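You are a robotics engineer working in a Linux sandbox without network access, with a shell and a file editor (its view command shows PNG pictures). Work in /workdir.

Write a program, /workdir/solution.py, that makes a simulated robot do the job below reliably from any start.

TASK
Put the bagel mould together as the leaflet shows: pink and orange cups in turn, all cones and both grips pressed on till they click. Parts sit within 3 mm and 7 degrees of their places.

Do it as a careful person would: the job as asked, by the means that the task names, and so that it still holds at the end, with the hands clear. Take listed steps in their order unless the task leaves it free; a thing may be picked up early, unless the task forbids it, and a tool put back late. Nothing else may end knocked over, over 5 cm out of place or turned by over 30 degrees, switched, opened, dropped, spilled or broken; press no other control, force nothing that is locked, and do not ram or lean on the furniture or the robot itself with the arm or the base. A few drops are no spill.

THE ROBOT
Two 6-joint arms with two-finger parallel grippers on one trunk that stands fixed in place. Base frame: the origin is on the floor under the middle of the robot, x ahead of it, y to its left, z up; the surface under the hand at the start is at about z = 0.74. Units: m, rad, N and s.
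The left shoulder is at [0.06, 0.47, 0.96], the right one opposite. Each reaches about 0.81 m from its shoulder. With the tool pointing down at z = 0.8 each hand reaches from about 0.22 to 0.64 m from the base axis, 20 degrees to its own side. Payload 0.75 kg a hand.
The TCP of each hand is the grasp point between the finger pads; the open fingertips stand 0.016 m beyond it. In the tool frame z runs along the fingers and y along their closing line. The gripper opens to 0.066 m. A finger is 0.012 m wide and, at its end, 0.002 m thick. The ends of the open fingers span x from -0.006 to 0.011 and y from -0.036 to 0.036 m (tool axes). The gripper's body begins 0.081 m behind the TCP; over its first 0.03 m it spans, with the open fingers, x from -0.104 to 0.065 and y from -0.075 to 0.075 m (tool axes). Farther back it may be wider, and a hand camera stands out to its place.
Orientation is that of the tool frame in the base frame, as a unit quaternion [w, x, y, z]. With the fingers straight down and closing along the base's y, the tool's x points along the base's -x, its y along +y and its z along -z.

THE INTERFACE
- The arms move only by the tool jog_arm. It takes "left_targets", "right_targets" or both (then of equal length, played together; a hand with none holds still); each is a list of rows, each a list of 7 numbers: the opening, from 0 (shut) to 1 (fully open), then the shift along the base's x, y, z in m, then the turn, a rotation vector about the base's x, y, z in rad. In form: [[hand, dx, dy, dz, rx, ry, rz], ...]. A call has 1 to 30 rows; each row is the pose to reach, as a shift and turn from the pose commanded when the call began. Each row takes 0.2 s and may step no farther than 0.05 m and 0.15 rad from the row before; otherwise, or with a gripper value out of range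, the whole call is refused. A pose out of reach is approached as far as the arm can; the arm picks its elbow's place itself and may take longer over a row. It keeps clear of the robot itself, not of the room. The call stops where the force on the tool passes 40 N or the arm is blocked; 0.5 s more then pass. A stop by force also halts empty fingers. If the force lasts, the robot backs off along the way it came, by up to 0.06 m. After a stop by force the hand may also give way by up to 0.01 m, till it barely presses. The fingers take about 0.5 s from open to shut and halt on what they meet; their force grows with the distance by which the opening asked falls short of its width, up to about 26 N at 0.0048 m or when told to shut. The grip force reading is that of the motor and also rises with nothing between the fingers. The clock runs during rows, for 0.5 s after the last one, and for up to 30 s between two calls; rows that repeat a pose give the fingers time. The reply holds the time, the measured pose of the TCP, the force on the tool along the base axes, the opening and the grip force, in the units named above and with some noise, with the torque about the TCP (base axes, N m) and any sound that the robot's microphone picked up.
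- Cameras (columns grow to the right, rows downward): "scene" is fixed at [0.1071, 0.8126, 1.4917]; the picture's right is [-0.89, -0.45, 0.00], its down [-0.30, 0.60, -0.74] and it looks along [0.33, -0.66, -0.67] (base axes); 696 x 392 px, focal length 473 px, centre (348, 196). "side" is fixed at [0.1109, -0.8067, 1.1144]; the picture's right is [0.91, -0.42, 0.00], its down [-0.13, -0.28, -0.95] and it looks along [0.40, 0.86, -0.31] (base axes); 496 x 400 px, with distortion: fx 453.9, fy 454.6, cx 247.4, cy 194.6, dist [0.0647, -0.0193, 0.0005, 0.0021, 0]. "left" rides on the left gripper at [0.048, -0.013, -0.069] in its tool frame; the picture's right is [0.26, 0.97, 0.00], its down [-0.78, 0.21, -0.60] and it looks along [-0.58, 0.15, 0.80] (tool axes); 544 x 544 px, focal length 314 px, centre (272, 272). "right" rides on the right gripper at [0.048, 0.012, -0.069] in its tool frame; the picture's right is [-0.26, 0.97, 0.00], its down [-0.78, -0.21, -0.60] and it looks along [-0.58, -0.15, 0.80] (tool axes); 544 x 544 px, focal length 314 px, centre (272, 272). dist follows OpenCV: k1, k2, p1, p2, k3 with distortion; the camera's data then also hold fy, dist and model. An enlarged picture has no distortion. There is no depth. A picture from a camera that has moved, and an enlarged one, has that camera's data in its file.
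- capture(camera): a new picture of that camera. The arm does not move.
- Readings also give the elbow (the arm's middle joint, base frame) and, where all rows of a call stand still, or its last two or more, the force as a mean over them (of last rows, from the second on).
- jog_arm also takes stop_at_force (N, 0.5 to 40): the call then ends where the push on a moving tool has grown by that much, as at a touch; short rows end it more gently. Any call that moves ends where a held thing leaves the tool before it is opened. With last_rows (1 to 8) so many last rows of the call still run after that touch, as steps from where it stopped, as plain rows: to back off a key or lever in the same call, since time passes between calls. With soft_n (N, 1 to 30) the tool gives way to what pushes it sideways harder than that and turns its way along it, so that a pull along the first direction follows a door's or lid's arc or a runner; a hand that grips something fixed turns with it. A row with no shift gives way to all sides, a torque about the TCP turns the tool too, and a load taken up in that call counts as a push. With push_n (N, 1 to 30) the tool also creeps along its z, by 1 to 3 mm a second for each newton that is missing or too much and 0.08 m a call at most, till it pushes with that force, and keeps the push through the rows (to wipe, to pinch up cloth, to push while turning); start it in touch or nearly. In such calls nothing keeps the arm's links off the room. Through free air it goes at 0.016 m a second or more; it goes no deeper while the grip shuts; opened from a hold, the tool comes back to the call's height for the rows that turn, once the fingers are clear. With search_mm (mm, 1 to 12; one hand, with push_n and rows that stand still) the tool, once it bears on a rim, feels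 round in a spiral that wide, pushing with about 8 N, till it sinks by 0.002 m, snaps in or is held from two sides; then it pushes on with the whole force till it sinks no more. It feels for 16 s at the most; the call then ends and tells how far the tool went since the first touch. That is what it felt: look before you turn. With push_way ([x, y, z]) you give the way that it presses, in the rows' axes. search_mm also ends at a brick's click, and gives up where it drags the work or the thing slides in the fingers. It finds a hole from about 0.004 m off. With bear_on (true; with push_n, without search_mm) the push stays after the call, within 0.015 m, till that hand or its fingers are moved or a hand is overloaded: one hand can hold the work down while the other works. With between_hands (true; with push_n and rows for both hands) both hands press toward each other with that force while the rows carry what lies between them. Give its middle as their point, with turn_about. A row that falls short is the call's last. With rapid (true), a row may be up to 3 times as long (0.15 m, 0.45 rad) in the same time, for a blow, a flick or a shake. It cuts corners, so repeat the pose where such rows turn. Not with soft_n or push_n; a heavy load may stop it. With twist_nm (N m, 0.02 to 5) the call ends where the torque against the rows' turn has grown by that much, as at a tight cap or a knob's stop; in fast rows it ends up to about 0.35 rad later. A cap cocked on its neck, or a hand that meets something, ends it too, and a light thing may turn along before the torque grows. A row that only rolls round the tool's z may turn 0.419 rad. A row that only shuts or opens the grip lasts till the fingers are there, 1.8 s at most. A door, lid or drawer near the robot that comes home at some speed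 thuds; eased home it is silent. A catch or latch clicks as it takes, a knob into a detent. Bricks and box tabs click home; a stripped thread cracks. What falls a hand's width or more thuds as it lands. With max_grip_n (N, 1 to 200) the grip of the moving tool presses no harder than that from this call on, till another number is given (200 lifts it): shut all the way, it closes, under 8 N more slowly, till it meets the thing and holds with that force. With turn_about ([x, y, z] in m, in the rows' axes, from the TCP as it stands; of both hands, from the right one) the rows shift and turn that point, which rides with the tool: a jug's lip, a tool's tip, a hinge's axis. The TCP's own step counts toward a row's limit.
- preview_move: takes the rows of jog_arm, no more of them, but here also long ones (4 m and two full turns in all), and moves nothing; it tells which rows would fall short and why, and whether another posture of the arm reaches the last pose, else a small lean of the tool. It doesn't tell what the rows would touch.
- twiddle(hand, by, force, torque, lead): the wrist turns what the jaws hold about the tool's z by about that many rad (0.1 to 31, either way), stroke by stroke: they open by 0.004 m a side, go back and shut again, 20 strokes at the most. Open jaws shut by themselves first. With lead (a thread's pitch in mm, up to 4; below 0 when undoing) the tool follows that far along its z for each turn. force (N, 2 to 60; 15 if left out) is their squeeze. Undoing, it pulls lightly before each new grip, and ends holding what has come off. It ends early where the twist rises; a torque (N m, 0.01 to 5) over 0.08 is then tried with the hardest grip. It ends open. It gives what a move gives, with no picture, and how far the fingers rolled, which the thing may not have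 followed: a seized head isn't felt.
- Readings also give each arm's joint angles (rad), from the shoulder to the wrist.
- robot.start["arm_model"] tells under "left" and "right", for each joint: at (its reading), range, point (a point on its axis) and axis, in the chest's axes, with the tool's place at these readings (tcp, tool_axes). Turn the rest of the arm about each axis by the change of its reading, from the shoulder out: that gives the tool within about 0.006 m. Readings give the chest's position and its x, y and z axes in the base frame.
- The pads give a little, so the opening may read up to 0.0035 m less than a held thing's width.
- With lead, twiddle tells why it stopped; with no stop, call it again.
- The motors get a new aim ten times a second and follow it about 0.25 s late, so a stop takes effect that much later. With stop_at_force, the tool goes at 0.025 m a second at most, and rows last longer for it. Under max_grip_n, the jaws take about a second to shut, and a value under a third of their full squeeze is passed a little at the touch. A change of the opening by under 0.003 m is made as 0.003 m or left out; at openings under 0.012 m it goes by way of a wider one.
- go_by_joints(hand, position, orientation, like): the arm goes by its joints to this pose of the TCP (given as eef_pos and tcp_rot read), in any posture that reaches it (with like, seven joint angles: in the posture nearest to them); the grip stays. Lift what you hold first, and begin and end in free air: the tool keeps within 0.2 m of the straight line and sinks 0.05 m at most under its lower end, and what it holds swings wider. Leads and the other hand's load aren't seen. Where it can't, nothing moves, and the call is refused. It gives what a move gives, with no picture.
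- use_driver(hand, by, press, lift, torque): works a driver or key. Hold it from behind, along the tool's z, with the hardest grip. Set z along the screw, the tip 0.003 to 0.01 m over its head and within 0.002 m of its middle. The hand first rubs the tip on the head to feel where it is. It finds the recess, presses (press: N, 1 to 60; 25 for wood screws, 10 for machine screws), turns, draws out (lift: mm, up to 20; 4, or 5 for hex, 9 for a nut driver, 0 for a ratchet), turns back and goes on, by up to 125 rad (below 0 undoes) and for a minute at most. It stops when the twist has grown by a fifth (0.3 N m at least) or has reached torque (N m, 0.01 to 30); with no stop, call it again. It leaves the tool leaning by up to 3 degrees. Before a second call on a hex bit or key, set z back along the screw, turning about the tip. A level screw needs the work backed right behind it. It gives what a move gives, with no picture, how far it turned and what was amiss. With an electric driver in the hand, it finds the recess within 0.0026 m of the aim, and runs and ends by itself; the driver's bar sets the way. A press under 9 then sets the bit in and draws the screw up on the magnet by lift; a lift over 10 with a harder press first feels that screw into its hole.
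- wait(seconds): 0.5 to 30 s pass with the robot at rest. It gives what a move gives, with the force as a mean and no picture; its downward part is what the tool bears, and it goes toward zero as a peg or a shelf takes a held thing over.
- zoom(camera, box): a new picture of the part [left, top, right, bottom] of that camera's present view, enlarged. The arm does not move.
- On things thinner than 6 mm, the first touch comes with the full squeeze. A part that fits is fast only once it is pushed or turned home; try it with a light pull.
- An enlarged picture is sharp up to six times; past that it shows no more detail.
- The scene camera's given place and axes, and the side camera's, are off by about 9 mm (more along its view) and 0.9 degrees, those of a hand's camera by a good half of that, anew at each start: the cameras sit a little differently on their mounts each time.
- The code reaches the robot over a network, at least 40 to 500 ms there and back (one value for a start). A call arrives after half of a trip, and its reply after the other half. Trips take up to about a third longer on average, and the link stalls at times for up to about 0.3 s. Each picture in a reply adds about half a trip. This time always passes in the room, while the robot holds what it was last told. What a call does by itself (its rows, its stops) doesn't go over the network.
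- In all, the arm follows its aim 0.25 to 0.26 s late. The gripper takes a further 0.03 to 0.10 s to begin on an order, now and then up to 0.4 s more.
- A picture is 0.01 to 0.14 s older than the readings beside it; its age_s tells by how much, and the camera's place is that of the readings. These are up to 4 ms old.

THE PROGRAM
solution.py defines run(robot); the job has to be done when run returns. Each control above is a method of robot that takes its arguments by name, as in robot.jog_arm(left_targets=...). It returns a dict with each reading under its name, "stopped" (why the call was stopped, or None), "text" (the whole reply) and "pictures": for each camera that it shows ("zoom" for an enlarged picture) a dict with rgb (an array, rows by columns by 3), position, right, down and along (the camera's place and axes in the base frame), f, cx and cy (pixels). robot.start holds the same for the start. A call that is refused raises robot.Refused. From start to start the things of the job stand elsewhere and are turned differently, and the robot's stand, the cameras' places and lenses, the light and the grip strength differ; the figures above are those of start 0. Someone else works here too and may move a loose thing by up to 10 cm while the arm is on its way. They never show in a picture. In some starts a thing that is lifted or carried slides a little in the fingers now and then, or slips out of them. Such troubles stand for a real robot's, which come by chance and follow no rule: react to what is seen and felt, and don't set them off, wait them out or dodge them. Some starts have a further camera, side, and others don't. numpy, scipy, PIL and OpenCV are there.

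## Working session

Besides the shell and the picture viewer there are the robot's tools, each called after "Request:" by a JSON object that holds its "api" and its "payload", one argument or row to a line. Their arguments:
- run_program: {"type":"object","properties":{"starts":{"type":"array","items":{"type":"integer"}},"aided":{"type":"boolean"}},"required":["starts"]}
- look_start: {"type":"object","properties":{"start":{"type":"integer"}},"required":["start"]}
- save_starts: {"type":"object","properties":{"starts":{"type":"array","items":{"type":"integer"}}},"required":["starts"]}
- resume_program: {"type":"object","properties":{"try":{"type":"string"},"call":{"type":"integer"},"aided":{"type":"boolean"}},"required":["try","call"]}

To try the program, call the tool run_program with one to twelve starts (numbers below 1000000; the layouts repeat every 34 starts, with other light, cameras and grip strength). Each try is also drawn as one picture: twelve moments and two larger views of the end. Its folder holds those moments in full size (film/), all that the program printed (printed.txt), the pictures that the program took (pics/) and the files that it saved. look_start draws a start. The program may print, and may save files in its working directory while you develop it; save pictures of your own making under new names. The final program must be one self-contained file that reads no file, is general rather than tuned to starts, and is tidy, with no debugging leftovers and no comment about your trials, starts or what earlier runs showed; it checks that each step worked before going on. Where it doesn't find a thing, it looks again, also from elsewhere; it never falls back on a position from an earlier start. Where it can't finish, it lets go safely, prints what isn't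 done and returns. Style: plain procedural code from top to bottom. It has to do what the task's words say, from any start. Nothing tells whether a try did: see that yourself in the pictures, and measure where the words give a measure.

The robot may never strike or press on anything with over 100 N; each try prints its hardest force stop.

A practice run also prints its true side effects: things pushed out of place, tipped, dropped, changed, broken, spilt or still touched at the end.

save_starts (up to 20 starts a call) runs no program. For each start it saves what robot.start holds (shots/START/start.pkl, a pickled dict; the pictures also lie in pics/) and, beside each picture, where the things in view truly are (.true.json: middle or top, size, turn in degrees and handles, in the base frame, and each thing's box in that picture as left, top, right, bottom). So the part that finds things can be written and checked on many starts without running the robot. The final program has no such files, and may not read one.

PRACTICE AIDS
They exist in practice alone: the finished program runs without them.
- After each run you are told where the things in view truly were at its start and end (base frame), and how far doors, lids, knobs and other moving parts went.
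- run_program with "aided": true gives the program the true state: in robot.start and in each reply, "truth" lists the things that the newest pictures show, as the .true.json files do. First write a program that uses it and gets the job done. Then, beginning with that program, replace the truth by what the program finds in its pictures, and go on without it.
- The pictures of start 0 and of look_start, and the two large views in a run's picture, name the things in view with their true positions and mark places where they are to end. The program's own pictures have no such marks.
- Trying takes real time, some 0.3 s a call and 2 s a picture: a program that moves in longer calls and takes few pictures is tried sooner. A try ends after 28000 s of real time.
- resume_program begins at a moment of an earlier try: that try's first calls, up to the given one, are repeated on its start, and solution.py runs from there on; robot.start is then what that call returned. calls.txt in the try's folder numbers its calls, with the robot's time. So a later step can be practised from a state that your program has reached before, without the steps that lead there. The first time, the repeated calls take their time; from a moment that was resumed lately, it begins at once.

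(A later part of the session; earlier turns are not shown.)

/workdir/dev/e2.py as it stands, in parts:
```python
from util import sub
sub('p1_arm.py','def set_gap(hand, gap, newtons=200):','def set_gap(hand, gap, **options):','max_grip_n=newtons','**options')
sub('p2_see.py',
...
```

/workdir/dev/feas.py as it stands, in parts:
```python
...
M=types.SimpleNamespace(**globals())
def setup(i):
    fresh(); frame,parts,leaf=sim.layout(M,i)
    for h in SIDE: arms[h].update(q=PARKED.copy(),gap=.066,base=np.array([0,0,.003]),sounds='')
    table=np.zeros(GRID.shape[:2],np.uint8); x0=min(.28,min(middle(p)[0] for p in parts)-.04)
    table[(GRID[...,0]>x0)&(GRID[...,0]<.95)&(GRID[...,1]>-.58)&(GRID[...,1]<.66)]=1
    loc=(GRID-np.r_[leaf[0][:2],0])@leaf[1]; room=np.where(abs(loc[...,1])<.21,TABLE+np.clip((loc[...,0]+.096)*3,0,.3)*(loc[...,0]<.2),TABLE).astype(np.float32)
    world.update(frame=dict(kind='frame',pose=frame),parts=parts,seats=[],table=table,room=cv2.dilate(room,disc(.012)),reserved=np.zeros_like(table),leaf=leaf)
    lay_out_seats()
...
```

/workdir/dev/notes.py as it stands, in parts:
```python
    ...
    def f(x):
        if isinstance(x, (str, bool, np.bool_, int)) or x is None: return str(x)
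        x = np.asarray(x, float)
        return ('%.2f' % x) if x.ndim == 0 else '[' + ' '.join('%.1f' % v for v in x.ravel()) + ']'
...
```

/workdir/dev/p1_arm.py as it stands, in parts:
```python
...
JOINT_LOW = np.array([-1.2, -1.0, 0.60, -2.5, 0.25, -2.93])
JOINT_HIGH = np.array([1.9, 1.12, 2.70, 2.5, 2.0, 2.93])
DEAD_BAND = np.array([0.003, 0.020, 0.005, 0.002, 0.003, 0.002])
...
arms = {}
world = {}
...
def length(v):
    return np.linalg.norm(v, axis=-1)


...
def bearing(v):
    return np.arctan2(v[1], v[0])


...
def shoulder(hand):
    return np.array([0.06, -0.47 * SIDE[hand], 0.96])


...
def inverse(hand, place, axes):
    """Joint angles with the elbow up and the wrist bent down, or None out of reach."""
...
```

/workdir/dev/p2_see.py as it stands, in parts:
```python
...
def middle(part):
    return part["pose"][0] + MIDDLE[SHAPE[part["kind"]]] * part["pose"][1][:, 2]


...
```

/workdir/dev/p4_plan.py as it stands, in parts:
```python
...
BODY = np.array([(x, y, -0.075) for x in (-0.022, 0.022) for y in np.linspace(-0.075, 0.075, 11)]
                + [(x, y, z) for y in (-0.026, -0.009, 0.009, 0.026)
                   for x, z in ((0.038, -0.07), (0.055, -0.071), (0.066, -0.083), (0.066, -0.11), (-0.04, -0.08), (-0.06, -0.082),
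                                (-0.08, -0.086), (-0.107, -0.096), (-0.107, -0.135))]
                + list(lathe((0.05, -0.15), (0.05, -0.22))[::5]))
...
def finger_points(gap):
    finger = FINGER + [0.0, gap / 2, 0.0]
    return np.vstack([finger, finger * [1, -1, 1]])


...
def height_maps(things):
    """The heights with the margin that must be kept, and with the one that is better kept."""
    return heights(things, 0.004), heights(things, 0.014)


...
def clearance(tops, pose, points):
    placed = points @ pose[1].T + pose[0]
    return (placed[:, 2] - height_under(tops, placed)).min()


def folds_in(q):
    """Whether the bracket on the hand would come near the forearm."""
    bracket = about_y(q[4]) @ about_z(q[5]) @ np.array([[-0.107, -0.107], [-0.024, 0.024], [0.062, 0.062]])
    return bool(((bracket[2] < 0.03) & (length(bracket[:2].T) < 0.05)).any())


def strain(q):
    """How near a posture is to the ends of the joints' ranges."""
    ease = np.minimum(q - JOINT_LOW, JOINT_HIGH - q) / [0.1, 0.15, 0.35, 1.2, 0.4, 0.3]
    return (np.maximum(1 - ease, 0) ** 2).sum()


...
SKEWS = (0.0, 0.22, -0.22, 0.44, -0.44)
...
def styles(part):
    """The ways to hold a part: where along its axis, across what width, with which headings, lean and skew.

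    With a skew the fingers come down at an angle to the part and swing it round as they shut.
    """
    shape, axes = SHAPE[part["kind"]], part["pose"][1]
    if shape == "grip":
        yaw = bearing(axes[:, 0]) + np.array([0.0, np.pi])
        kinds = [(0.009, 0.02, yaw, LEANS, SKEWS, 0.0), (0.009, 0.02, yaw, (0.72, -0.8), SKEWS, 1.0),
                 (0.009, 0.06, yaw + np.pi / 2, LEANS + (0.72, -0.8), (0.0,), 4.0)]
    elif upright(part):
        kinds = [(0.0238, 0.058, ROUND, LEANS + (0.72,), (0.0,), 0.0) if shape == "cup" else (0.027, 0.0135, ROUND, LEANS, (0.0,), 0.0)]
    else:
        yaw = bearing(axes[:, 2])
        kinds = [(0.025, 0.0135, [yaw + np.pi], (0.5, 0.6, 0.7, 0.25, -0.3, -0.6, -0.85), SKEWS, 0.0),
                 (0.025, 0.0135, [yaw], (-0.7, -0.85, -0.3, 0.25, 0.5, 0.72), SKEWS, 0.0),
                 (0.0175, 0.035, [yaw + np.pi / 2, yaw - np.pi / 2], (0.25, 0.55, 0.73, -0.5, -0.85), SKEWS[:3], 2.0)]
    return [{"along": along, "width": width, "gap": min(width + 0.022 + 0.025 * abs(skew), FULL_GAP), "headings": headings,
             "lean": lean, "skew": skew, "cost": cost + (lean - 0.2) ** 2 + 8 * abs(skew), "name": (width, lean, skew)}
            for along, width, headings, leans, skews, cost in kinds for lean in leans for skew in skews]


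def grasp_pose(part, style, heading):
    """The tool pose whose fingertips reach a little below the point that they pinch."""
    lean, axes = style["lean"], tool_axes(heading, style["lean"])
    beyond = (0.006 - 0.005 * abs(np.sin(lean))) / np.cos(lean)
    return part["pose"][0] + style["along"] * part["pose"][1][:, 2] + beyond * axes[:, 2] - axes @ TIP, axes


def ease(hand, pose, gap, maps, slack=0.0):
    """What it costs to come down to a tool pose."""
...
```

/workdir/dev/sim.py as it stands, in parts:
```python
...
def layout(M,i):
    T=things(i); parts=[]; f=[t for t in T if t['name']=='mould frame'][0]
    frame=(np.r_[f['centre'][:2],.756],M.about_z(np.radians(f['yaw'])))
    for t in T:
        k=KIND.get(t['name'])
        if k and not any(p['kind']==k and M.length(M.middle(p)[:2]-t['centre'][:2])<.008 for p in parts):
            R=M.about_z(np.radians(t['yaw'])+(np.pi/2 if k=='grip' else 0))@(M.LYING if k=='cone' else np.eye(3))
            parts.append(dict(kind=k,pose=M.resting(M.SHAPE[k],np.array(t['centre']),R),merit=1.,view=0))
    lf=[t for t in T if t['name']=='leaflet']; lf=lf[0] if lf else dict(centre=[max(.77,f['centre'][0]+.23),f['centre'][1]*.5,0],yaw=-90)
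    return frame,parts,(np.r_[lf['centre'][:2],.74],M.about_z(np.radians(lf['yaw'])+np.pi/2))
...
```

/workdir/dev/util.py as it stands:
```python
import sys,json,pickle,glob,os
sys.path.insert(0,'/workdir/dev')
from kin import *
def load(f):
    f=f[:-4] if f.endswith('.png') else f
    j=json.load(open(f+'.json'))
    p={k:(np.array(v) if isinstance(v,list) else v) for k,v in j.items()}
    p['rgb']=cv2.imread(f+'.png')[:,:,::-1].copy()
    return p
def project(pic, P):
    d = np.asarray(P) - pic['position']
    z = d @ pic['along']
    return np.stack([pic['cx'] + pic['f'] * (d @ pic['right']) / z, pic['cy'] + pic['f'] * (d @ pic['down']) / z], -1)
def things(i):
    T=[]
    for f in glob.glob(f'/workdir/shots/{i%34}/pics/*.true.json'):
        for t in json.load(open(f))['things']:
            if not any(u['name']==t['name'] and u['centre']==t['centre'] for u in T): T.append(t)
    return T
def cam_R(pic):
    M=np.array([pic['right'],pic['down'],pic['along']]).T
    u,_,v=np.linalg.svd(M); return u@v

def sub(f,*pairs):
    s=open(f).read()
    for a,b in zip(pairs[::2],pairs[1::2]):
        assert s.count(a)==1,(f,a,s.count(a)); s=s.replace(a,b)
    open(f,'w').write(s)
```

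View /workdir/v/a.jpg

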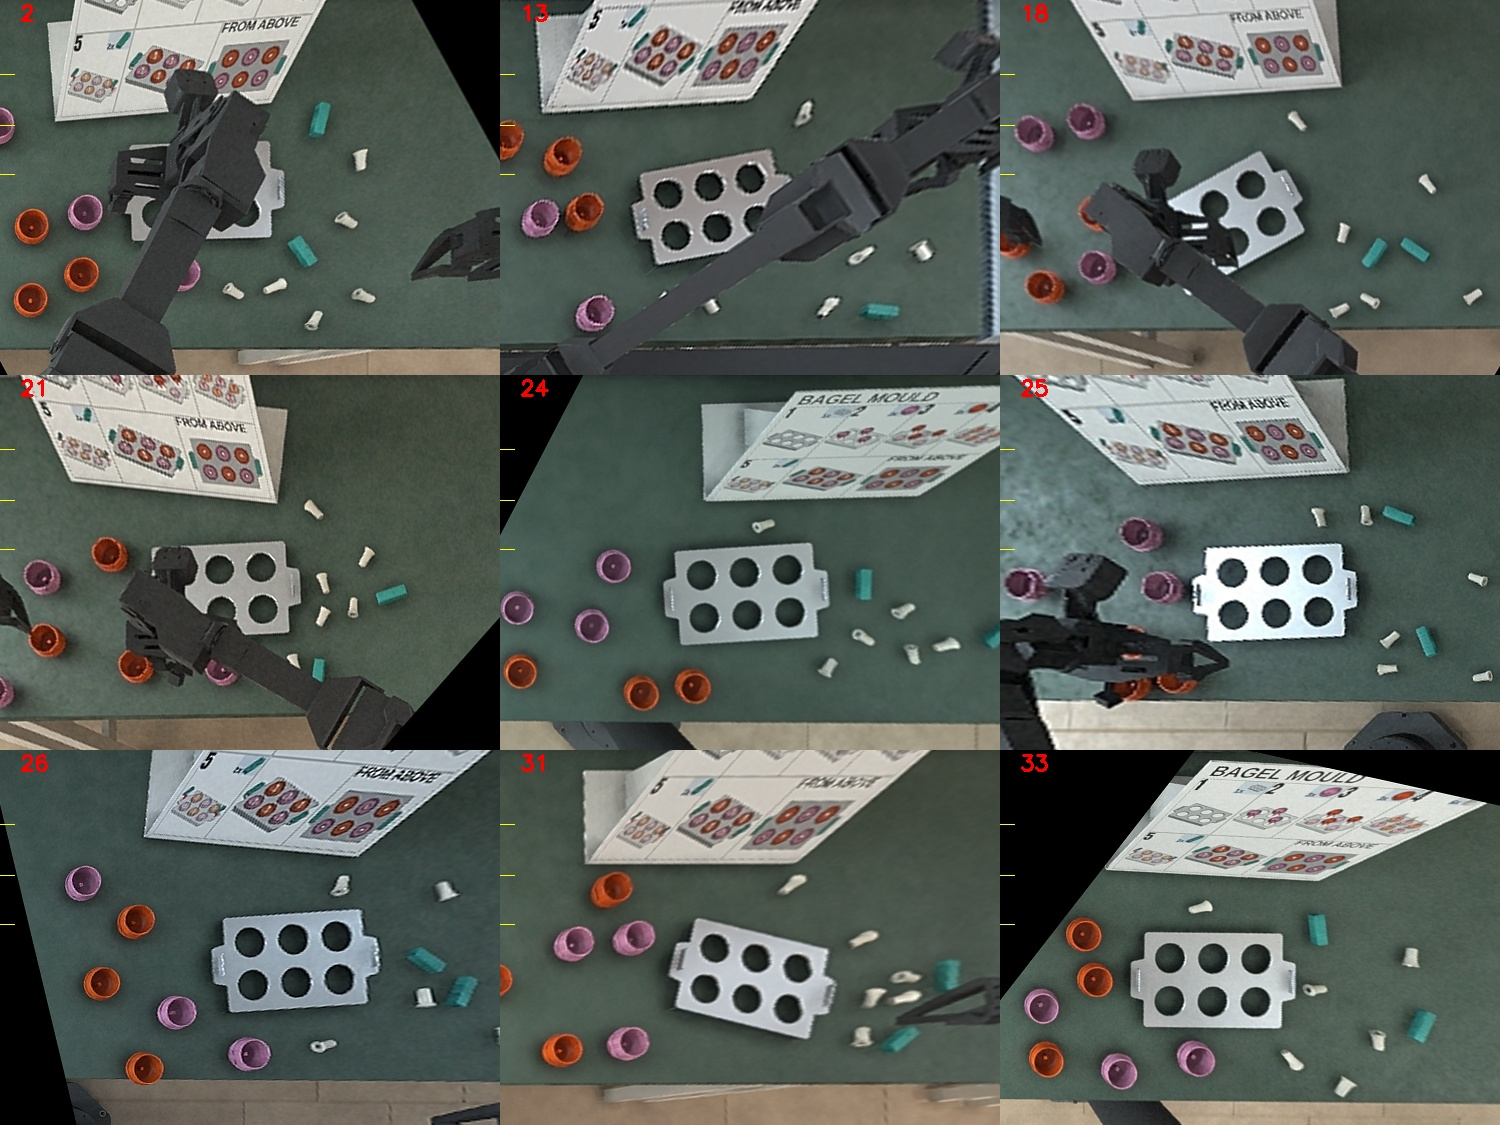

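```bash
cd /workdir/dev; python3 - <<'EOF'
from util import sub
sub('sim.py',"lf=lf[0] if lf else dict(centre=[max(.77,f['centre'][0]+.23),f['centre'][1]*.5,0],yaw=-90)","lf=lf[0] if lf else dict(centre=[max([.79,f['centre'][0]+.23]+[M.middle(p)[0]+.143 for p in parts if abs(M.middle(p)[1]-f['centre'][1]*.5)<.25]),f['centre'][1]*.5,0],yaw=-90)")
sub('p4_plan.py',"(0.25, 0.55, 0.73, -0.5, -0.85), SKEWS[:3]","(0.25, 0.55, 0.73, -0.5, -0.68, -0.85), SKEWS[:3]","(0.5, 0.6, 0.7, 0.25, -0.3, -0.6, -0.85)","(0.5, 0.6, 0.7, 0.25, -0.3, -0.6, -0.72, -0.85)")
EOF
timeout 570 python3 feas2.py | grep '|'
```

```text
0 [580.  71. -98.] DRAG [-45.   0.   0.] left lean -0.30 w25 c0.4 0.4s | cone(437,-6)r597 later inf now 0.2 bare 0.2 (0.0135, 0.5, 0.0)
2 [545.  62.  91.] DRAG [-15.   0.   0.] left lean -0.30 w25 c0.4 0.4s | grip(685,-172)r692 later 4.8 now 4.8 bare 4.8 (0.02, 0.62, 0.44)
4 [415.  55.  98.] 0.2s | cone(555,-67)r638 later 2.5 now 2.5 bare 2.5 (0.035, -0.5, 0.0)
7 [529.  92. -91.] 0.2s | grip(666,-300)r629 later 4.6 now 4.6 bare 4.6 (0.06, -0.3, 0.0)
10 [585. -50. -92.] DRAG [-45.   0.   0.] right lean -0.55 w25 c0.4 0.2s | cone(447,-105)r531 later inf now 0.1 bare 0.1 (0.0135, 0.25, 0.0) | cone(439,-182)r476 later 3.2 now 0.0 bare 0.0 (0.0135, 0.25, 0.0) | cone(706,-393)r650 later 2.6 now 2.6 bare 2.6 (0.035, -0.5, 0.0)
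13 [502.  -3. 100.] 0.2s | cone(696,-200)r690 later 5.0 now 5.0 bare 5.0 (0.0135, 0.72, 0.44)
14 [603. 147.  97.] DRAG [-45.  30. -13.] left lean -0.30 w25 c0.4 0.4s | cone(672,-190)r673 later 4.4 now 4.4 bare 4.4 (0.0135, 0.72, -0.44) | cone(455,111)r533 later inf now 0.1 bare 0.1 (0.0135, 0.25, 0.0)
15 [483. 129.  93.] 0.2s | cone(549,-102)r611 later 2.8 now 2.8 bare 2.8 (0.035, -0.5, 0.0) | cone(593,-161)r616 later 2.7 now 2.7 bare 2.7 (0.035, -0.5, 0.0)
17 [506. -78. -90.] 0.2s | cone(667,-221)r656 later 2.6 now 2.6 bare 2.6 (0.035, 0.55, 0.0)
18 [501. -12. 118.] 0.1s | cone(705,-160)r715 later 2.7 now 2.7 bare 2.7 (0.0135, -0.85, 0.0)
24 [507. -18. -86.] 0.1s | cone(643,-59)r713 later inf now inf bare inf None
26 [ 530. -116.   94.] 0.1s | cone(683,-217)r672 later 5.0 now 3.7 bare 3.7 (0.0135, -0.85, 0.22)
28 [ 514.  -17. -179.] DRAG [-30. -30. -26.] right lean -0.30 w25 c0.4 0.4s | cone(565,-176)r584 later inf now 0.3 bare 0.3 (0.0135, -0.3, 0.0) | cone(647,-147)r669 later inf now 5.4 bare 5.4 (0.035, 0.55, 0.22)
31 [501. -43.  76.] 0.2s | cone(691,-135)r714 later inf now inf bare inf None
33 [495.  30. -90.] 0.2s | cone(634,53)r709 later inf now 7.2 bare 7.2 (0.0135, -0.85, 0.44)
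```

```bash
cd /workdir/dev; cat > t5.py <<'EOF'
exec(open('/workdir/dev/feas2.py').read().split("if __name__")[0])
for i,xy in ((24,(.643,-.059)),(31,(.691,-.135)),(33,(.634,.053))):
    setup(i); p=min(world['parts'],key=lambda p:length(middle(p)[:2]-xy)); h='right' if xy[1]<0 else 'left'
    print(i,'axis',round(np.degrees(bearing(p['pose'][1][:,2]))),'radial',round(np.degrees(bearing(middle(p)-shoulder(h)))))
    maps=height_maps([world['frame']])
    for st in styles(p):
        for hd in st['headings']:
            pose=grasp_pose(p,st,hd+st['skew']); q=inverse(h,pose[0]-arms[h]['base'],pose[1])
            if q is not None: print('  ',st['name'],np.round(q,2),'fold',folds_in(q),'fing %.0f body %.0f'%(1000*clearance(maps[0],pose,finger_points(st['gap'])),1000*clearance(maps[0],pose,BODY)),'%.1f'%ease(h,pose,st['gap'],maps))
st=pickle.load(open('/workdir/shots/0/start.pkl','rb')); print([j['range'] for j in st['arm_model']['right']['joints']] if 'joints' in st['arm_model']['right'] else st['arm_model']['right'])
EOF
python3 t5.py
```

```text
24 axis -72 radial 35
   (0.035, 0.55, 0.22) [ 0.63  1.3   0.46 -0.06  0.83 -3.02] fold False fing 3 body 18 inf
   (0.035, 0.73, 0.0) [ 0.68  1.18  0.79 -0.5   0.53 -2.42] fold False fing -0 body 1 inf
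   (0.035, 0.73, 0.22) [ 0.63  1.14  0.87 -0.16  0.41 -2.92] fold False fing -0 body -9 inf
   (0.035, 0.73, -0.22) [ 0.73  1.28  0.59 -0.62  0.76 -2.16] fold False fing 3 body 1 inf
   (0.035, -0.68, 0.0) [ 0.68  1.22  0.66 -0.38  0.65  0.6 ] fold False fing 3 body 25 inf
   (0.035, -0.68, 0.22) [ 0.63  1.18  0.75 -0.12  0.54  0.17] fold False fing 3 body 25 inf
   (0.035, -0.68, -0.22) [ 0.72  1.36  0.38 -0.5   0.89  0.84] fold False fing 3 body 25 inf
   (0.035, -0.85, 0.0) [ 0.69  1.15  0.91 -0.83  0.39  1.05] fold False fing 3 body 9 inf
   (0.035, -0.85, 0.22) [ 0.63  1.11  0.99 -0.36  0.21  0.42] fold False fing 0 body 9 inf
   (0.035, -0.85, -0.22) [ 0.75  1.23  0.73 -0.87  0.64  1.23] fold False fing 3 body 9 inf
31 axis 131 radial 28
   (0.035, 0.55, 0.0) [0.45 1.37 0.32 0.17 0.93 2.81] fold False fing 3 body 44 inf
   (0.035, 0.55, -0.22) [0.49 1.31 0.44 0.   0.84 3.13] fold False fing 3 body 28 inf
   (0.035, 0.73, 0.0) [0.43 1.17 0.82 0.41 0.48 2.56] fold False fing 3 body 17 inf
   (0.035, 0.73, 0.22) [0.39 1.24 0.66 0.59 0.68 2.23] fold False fing 3 body 17 inf
   (0.035, 0.73, -0.22) [0.49 1.14 0.86 0.01 0.4  3.13] fold False fing 3 body 1 inf
   (0.035, -0.68, 0.0) [ 0.44  1.21  0.68  0.3   0.61 -0.47] fold False fing 3 body 41 inf
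   (0.035, -0.68, 0.22) [ 0.4   1.31  0.49  0.47  0.8  -0.78] fold False fing 3 body 41 inf
   (0.035, -0.68, -0.22) [ 0.49  1.19  0.74  0.01  0.54 -0.01] fold False fing 3 body 41 inf
   (0.035, -0.85, 0.0) [ 0.43  1.14  0.93  0.74  0.32 -0.9 ] fold False fing 3 body 25 inf
   (0.035, -0.85, 0.22) [ 0.37  1.2   0.79  0.87  0.55 -1.18] fold False fing 3 body 25 inf
   (0.035, -0.85, -0.22) [ 0.49  1.11  0.98  0.02  0.2  -0.03] fold False fing 3 body 25 inf
33 axis 108 radial -36
   (0.0135, 0.5, 0.44) [0.59 1.29 0.46 0.14 0.9  2.85] fold False fing 2 body 35 inf
   (0.0135, 0.6, 0.22) [0.54 1.24 0.6  0.39 0.79 2.44] fold False fing 2 body 20 inf
   (0.0135, 0.6, 0.44) [0.58 1.18 0.74 0.22 0.65 2.77] fold False fing 2 body 20 inf
   (0.0135, 0.7, 0.0) [0.48 1.3  0.52 0.63 0.88 2.07] fold False fing 2 body 21 inf
   (0.0135, 0.7, 0.22) [0.52 1.17 0.79 0.57 0.63 2.25] fold False fing -0 body 5 inf
   (0.0135, 0.7, 0.44) [0.57 1.12 0.9  0.36 0.46 2.63] fold False fing -0 body 5 inf
   (0.0135, -0.7, 0.0) [ 0.49  1.33  0.46  0.61  0.91 -1.04] fold False fing 2 body 23 inf
   (0.0135, -0.7, 0.22) [ 0.53  1.19  0.75  0.55  0.65 -0.86] fold False fing 2 body 23 inf
   (0.0135, -0.7, 0.44) [ 0.57  1.13  0.87  0.34  0.48 -0.49] fold False fing 2 body 23 inf
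   (0.0135, -0.85, 0.0) [ 0.46  1.25  0.7   0.91  0.75 -1.35] fold False fing 2 body 8 inf
   (0.0135, -0.85, 0.22) [ 0.51  1.14  0.93  0.96  0.48 -1.27] fold False fing -1 body 8 inf
   (0.0135, -0.85, 0.44) [ 0.56  1.08  1.05  0.83  0.26 -0.98] fold False fing -1 body 8 2.6
   (0.035, -0.85, -0.22) [ 0.8   1.38  0.42 -0.83  0.92  1.28] fold False fing 3 body 9 inf
{'at': [0.92817, 0.40335, 0.0, 1.12888, 0.00017, 1.62159, 0.92677], 'range': [[-3.05433, 3.05433], [-1.81514, 1.22173], [0.0, 0.0], [0.03491, 3.10669], [-3.05433, 3.05433], [-1.8326, 2.19911], [-3.05433, 3.05433]], 'point': [[0.06, -0.47, -0.0481], [0.06, -0.47, 0.0], [0.06, -0.47, 0.0], [0.1634, -0.3319, 0.2526], [0.2832, -0.1719, 0.2603], [0.343, -0.0919, 0.2642], [0.3423, -0.0929, 0.1594]], 'axis': [[0.0, 0.0, 1.0], [-0.8005, 0.5993, 0.0], [0.0, 0.0, 0.0], [-0.8005, 0.5993, 0.0], [0.5989, 0.7999, 0.0387], [-0.8005, 0.5993, 0.0002], [-0.0074, -0.0096, -0.9999]], 'slides': [False, False, False, False, False, False, False], 'tcp': [0.3416, -0.0938, 0.0644], 'tool_axes': [[-1.0, -0.0006, 0.0066], [-0.0007, 1.0, -0.0096], [-0.0066, -0.0096, -0.9999]]}
```

```bash
cd /workdir/dev; python3 - <<'EOF'
from util import sub
sub('p1_arm.py',"JOINT_HIGH = np.array([1.9, 1.12,","JOINT_HIGH = np.array([1.9, 1.195,")
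sub('p4_plan.py',"[0.1, 0.15, 0.35, 1.2, 0.4, 0.3]","[0.1, 0.25, 0.35, 1.2, 0.4, 0.3]","(0.25, 0.55, 0.73, -0.5, -0.68, -0.85), SKEWS[:3]","(0.25, 0.55, 0.73, -0.5, -0.68, -0.78, -0.85), SKEWS[:3]","(-0.7, -0.85, -0.3, 0.25, 0.5, 0.72)","(-0.7, -0.78, -0.85, -0.3, 0.25, 0.5, 0.72)","-0.6, -0.72, -0.85)","-0.6, -0.72, -0.78, -0.85)")
EOF
timeout 570 python3 feas2.py | grep '|\|DRAG'
```

```text
0 [580.  71. -98.] DRAG [-30.   0.   0.] left lean -0.30 w25 c0.4 0.2s | cone(437,-6)r597 later inf now 0.2 bare 0.2 (0.0135, 0.5, 0.0)
2 [545.  62.  91.] 0.1s | grip(685,-172)r692 later 3.2 now 3.2 bare 3.2 (0.02, 0.62, 0.22)
3 [481.  82. 178.] DRAG [-15.  30.  13.] left lean -0.30 w25 c0.1 0.4s
4 [415.  55.  98.] 0.2s | cone(555,-67)r638 later 2.6 now 2.6 bare 2.6 (0.035, -0.5, 0.0)
7 [529.  92. -91.] 0.1s | grip(666,-300)r629 later 4.5 now 4.5 bare 4.5 (0.06, -0.3, 0.0)
9 [560.  15.  94.] DRAG [-15.  30. -13.] left lean -0.55 w25 c0.5 0.2s
10 [585. -50. -92.] DRAG [-30.   0.  13.] right lean 0.45 w25 c0.5 0.2s | cone(447,-105)r531 later 4.6 now 0.1 bare 0.1 (0.0135, 0.25, 0.0) | cone(706,-393)r650 later 2.6 now 2.6 bare 2.6 (0.035, -0.5, 0.0)
11 [ 558. -106.  -84.] DRAG [-15.   0.   0.] right lean -0.30 w25 c0.4 0.3s
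13 [502.  -3. 100.] 0.2s | cone(696,-200)r690 later 3.8 now 3.8 bare 3.8 (0.0135, -0.85, 0.22)
14 [603. 147.  97.] DRAG [  0.  60. -13.] left lean -0.30 w25 c0.4 0.4s | cone(672,-190)r673 later 2.9 now 2.9 bare 2.9 (0.0135, 0.72, -0.22)
15 [483. 129.  93.] 0.2s | cone(549,-102)r611 later 2.8 now 2.8 bare 2.8 (0.035, -0.5, 0.0) | cone(593,-161)r616 later 2.7 now 2.7 bare 2.7 (0.035, -0.5, 0.0)
24 [507. -18. -86.] 0.2s | cone(643,-59)r713 later inf now 4.1 bare 4.1 (0.035, -0.78, 0.0)
26 [ 530. -116.   94.] 0.1s | cone(683,-217)r672 later 3.7 now 3.2 bare 3.2 (0.0135, -0.72, 0.22)
28 [ 514.  -17. -179.] DRAG [-30. -30. -26.] right lean -0.30 w25 c0.4 0.6s | cone(565,-176)r584 later 6.4 now 0.3 bare 0.3 (0.0135, -0.3, 0.0) | cone(647,-147)r669 later inf now 4.4 bare 4.4 (0.0135, 0.72, -0.44)
29 [571.  61. -88.] DRAG [-15.   0. -13.] left lean -0.30 w25 c0.4 0.3s
31 [501. -43.  76.] 0.2s | cone(691,-135)r714 later 3.5 now 4.1 bare 3.5 (0.035, 0.73, 0.0)
32 [ 411.   33. -178.] DRAG [45. 30. 13.] left lean -0.30 w25 c0.1 0.5s
33 [495.  30. -90.] 0.2s | cone(634,53)r709 later 4.9 now 4.6 bare 4.6 (0.0135, -0.78, 0.22)
```

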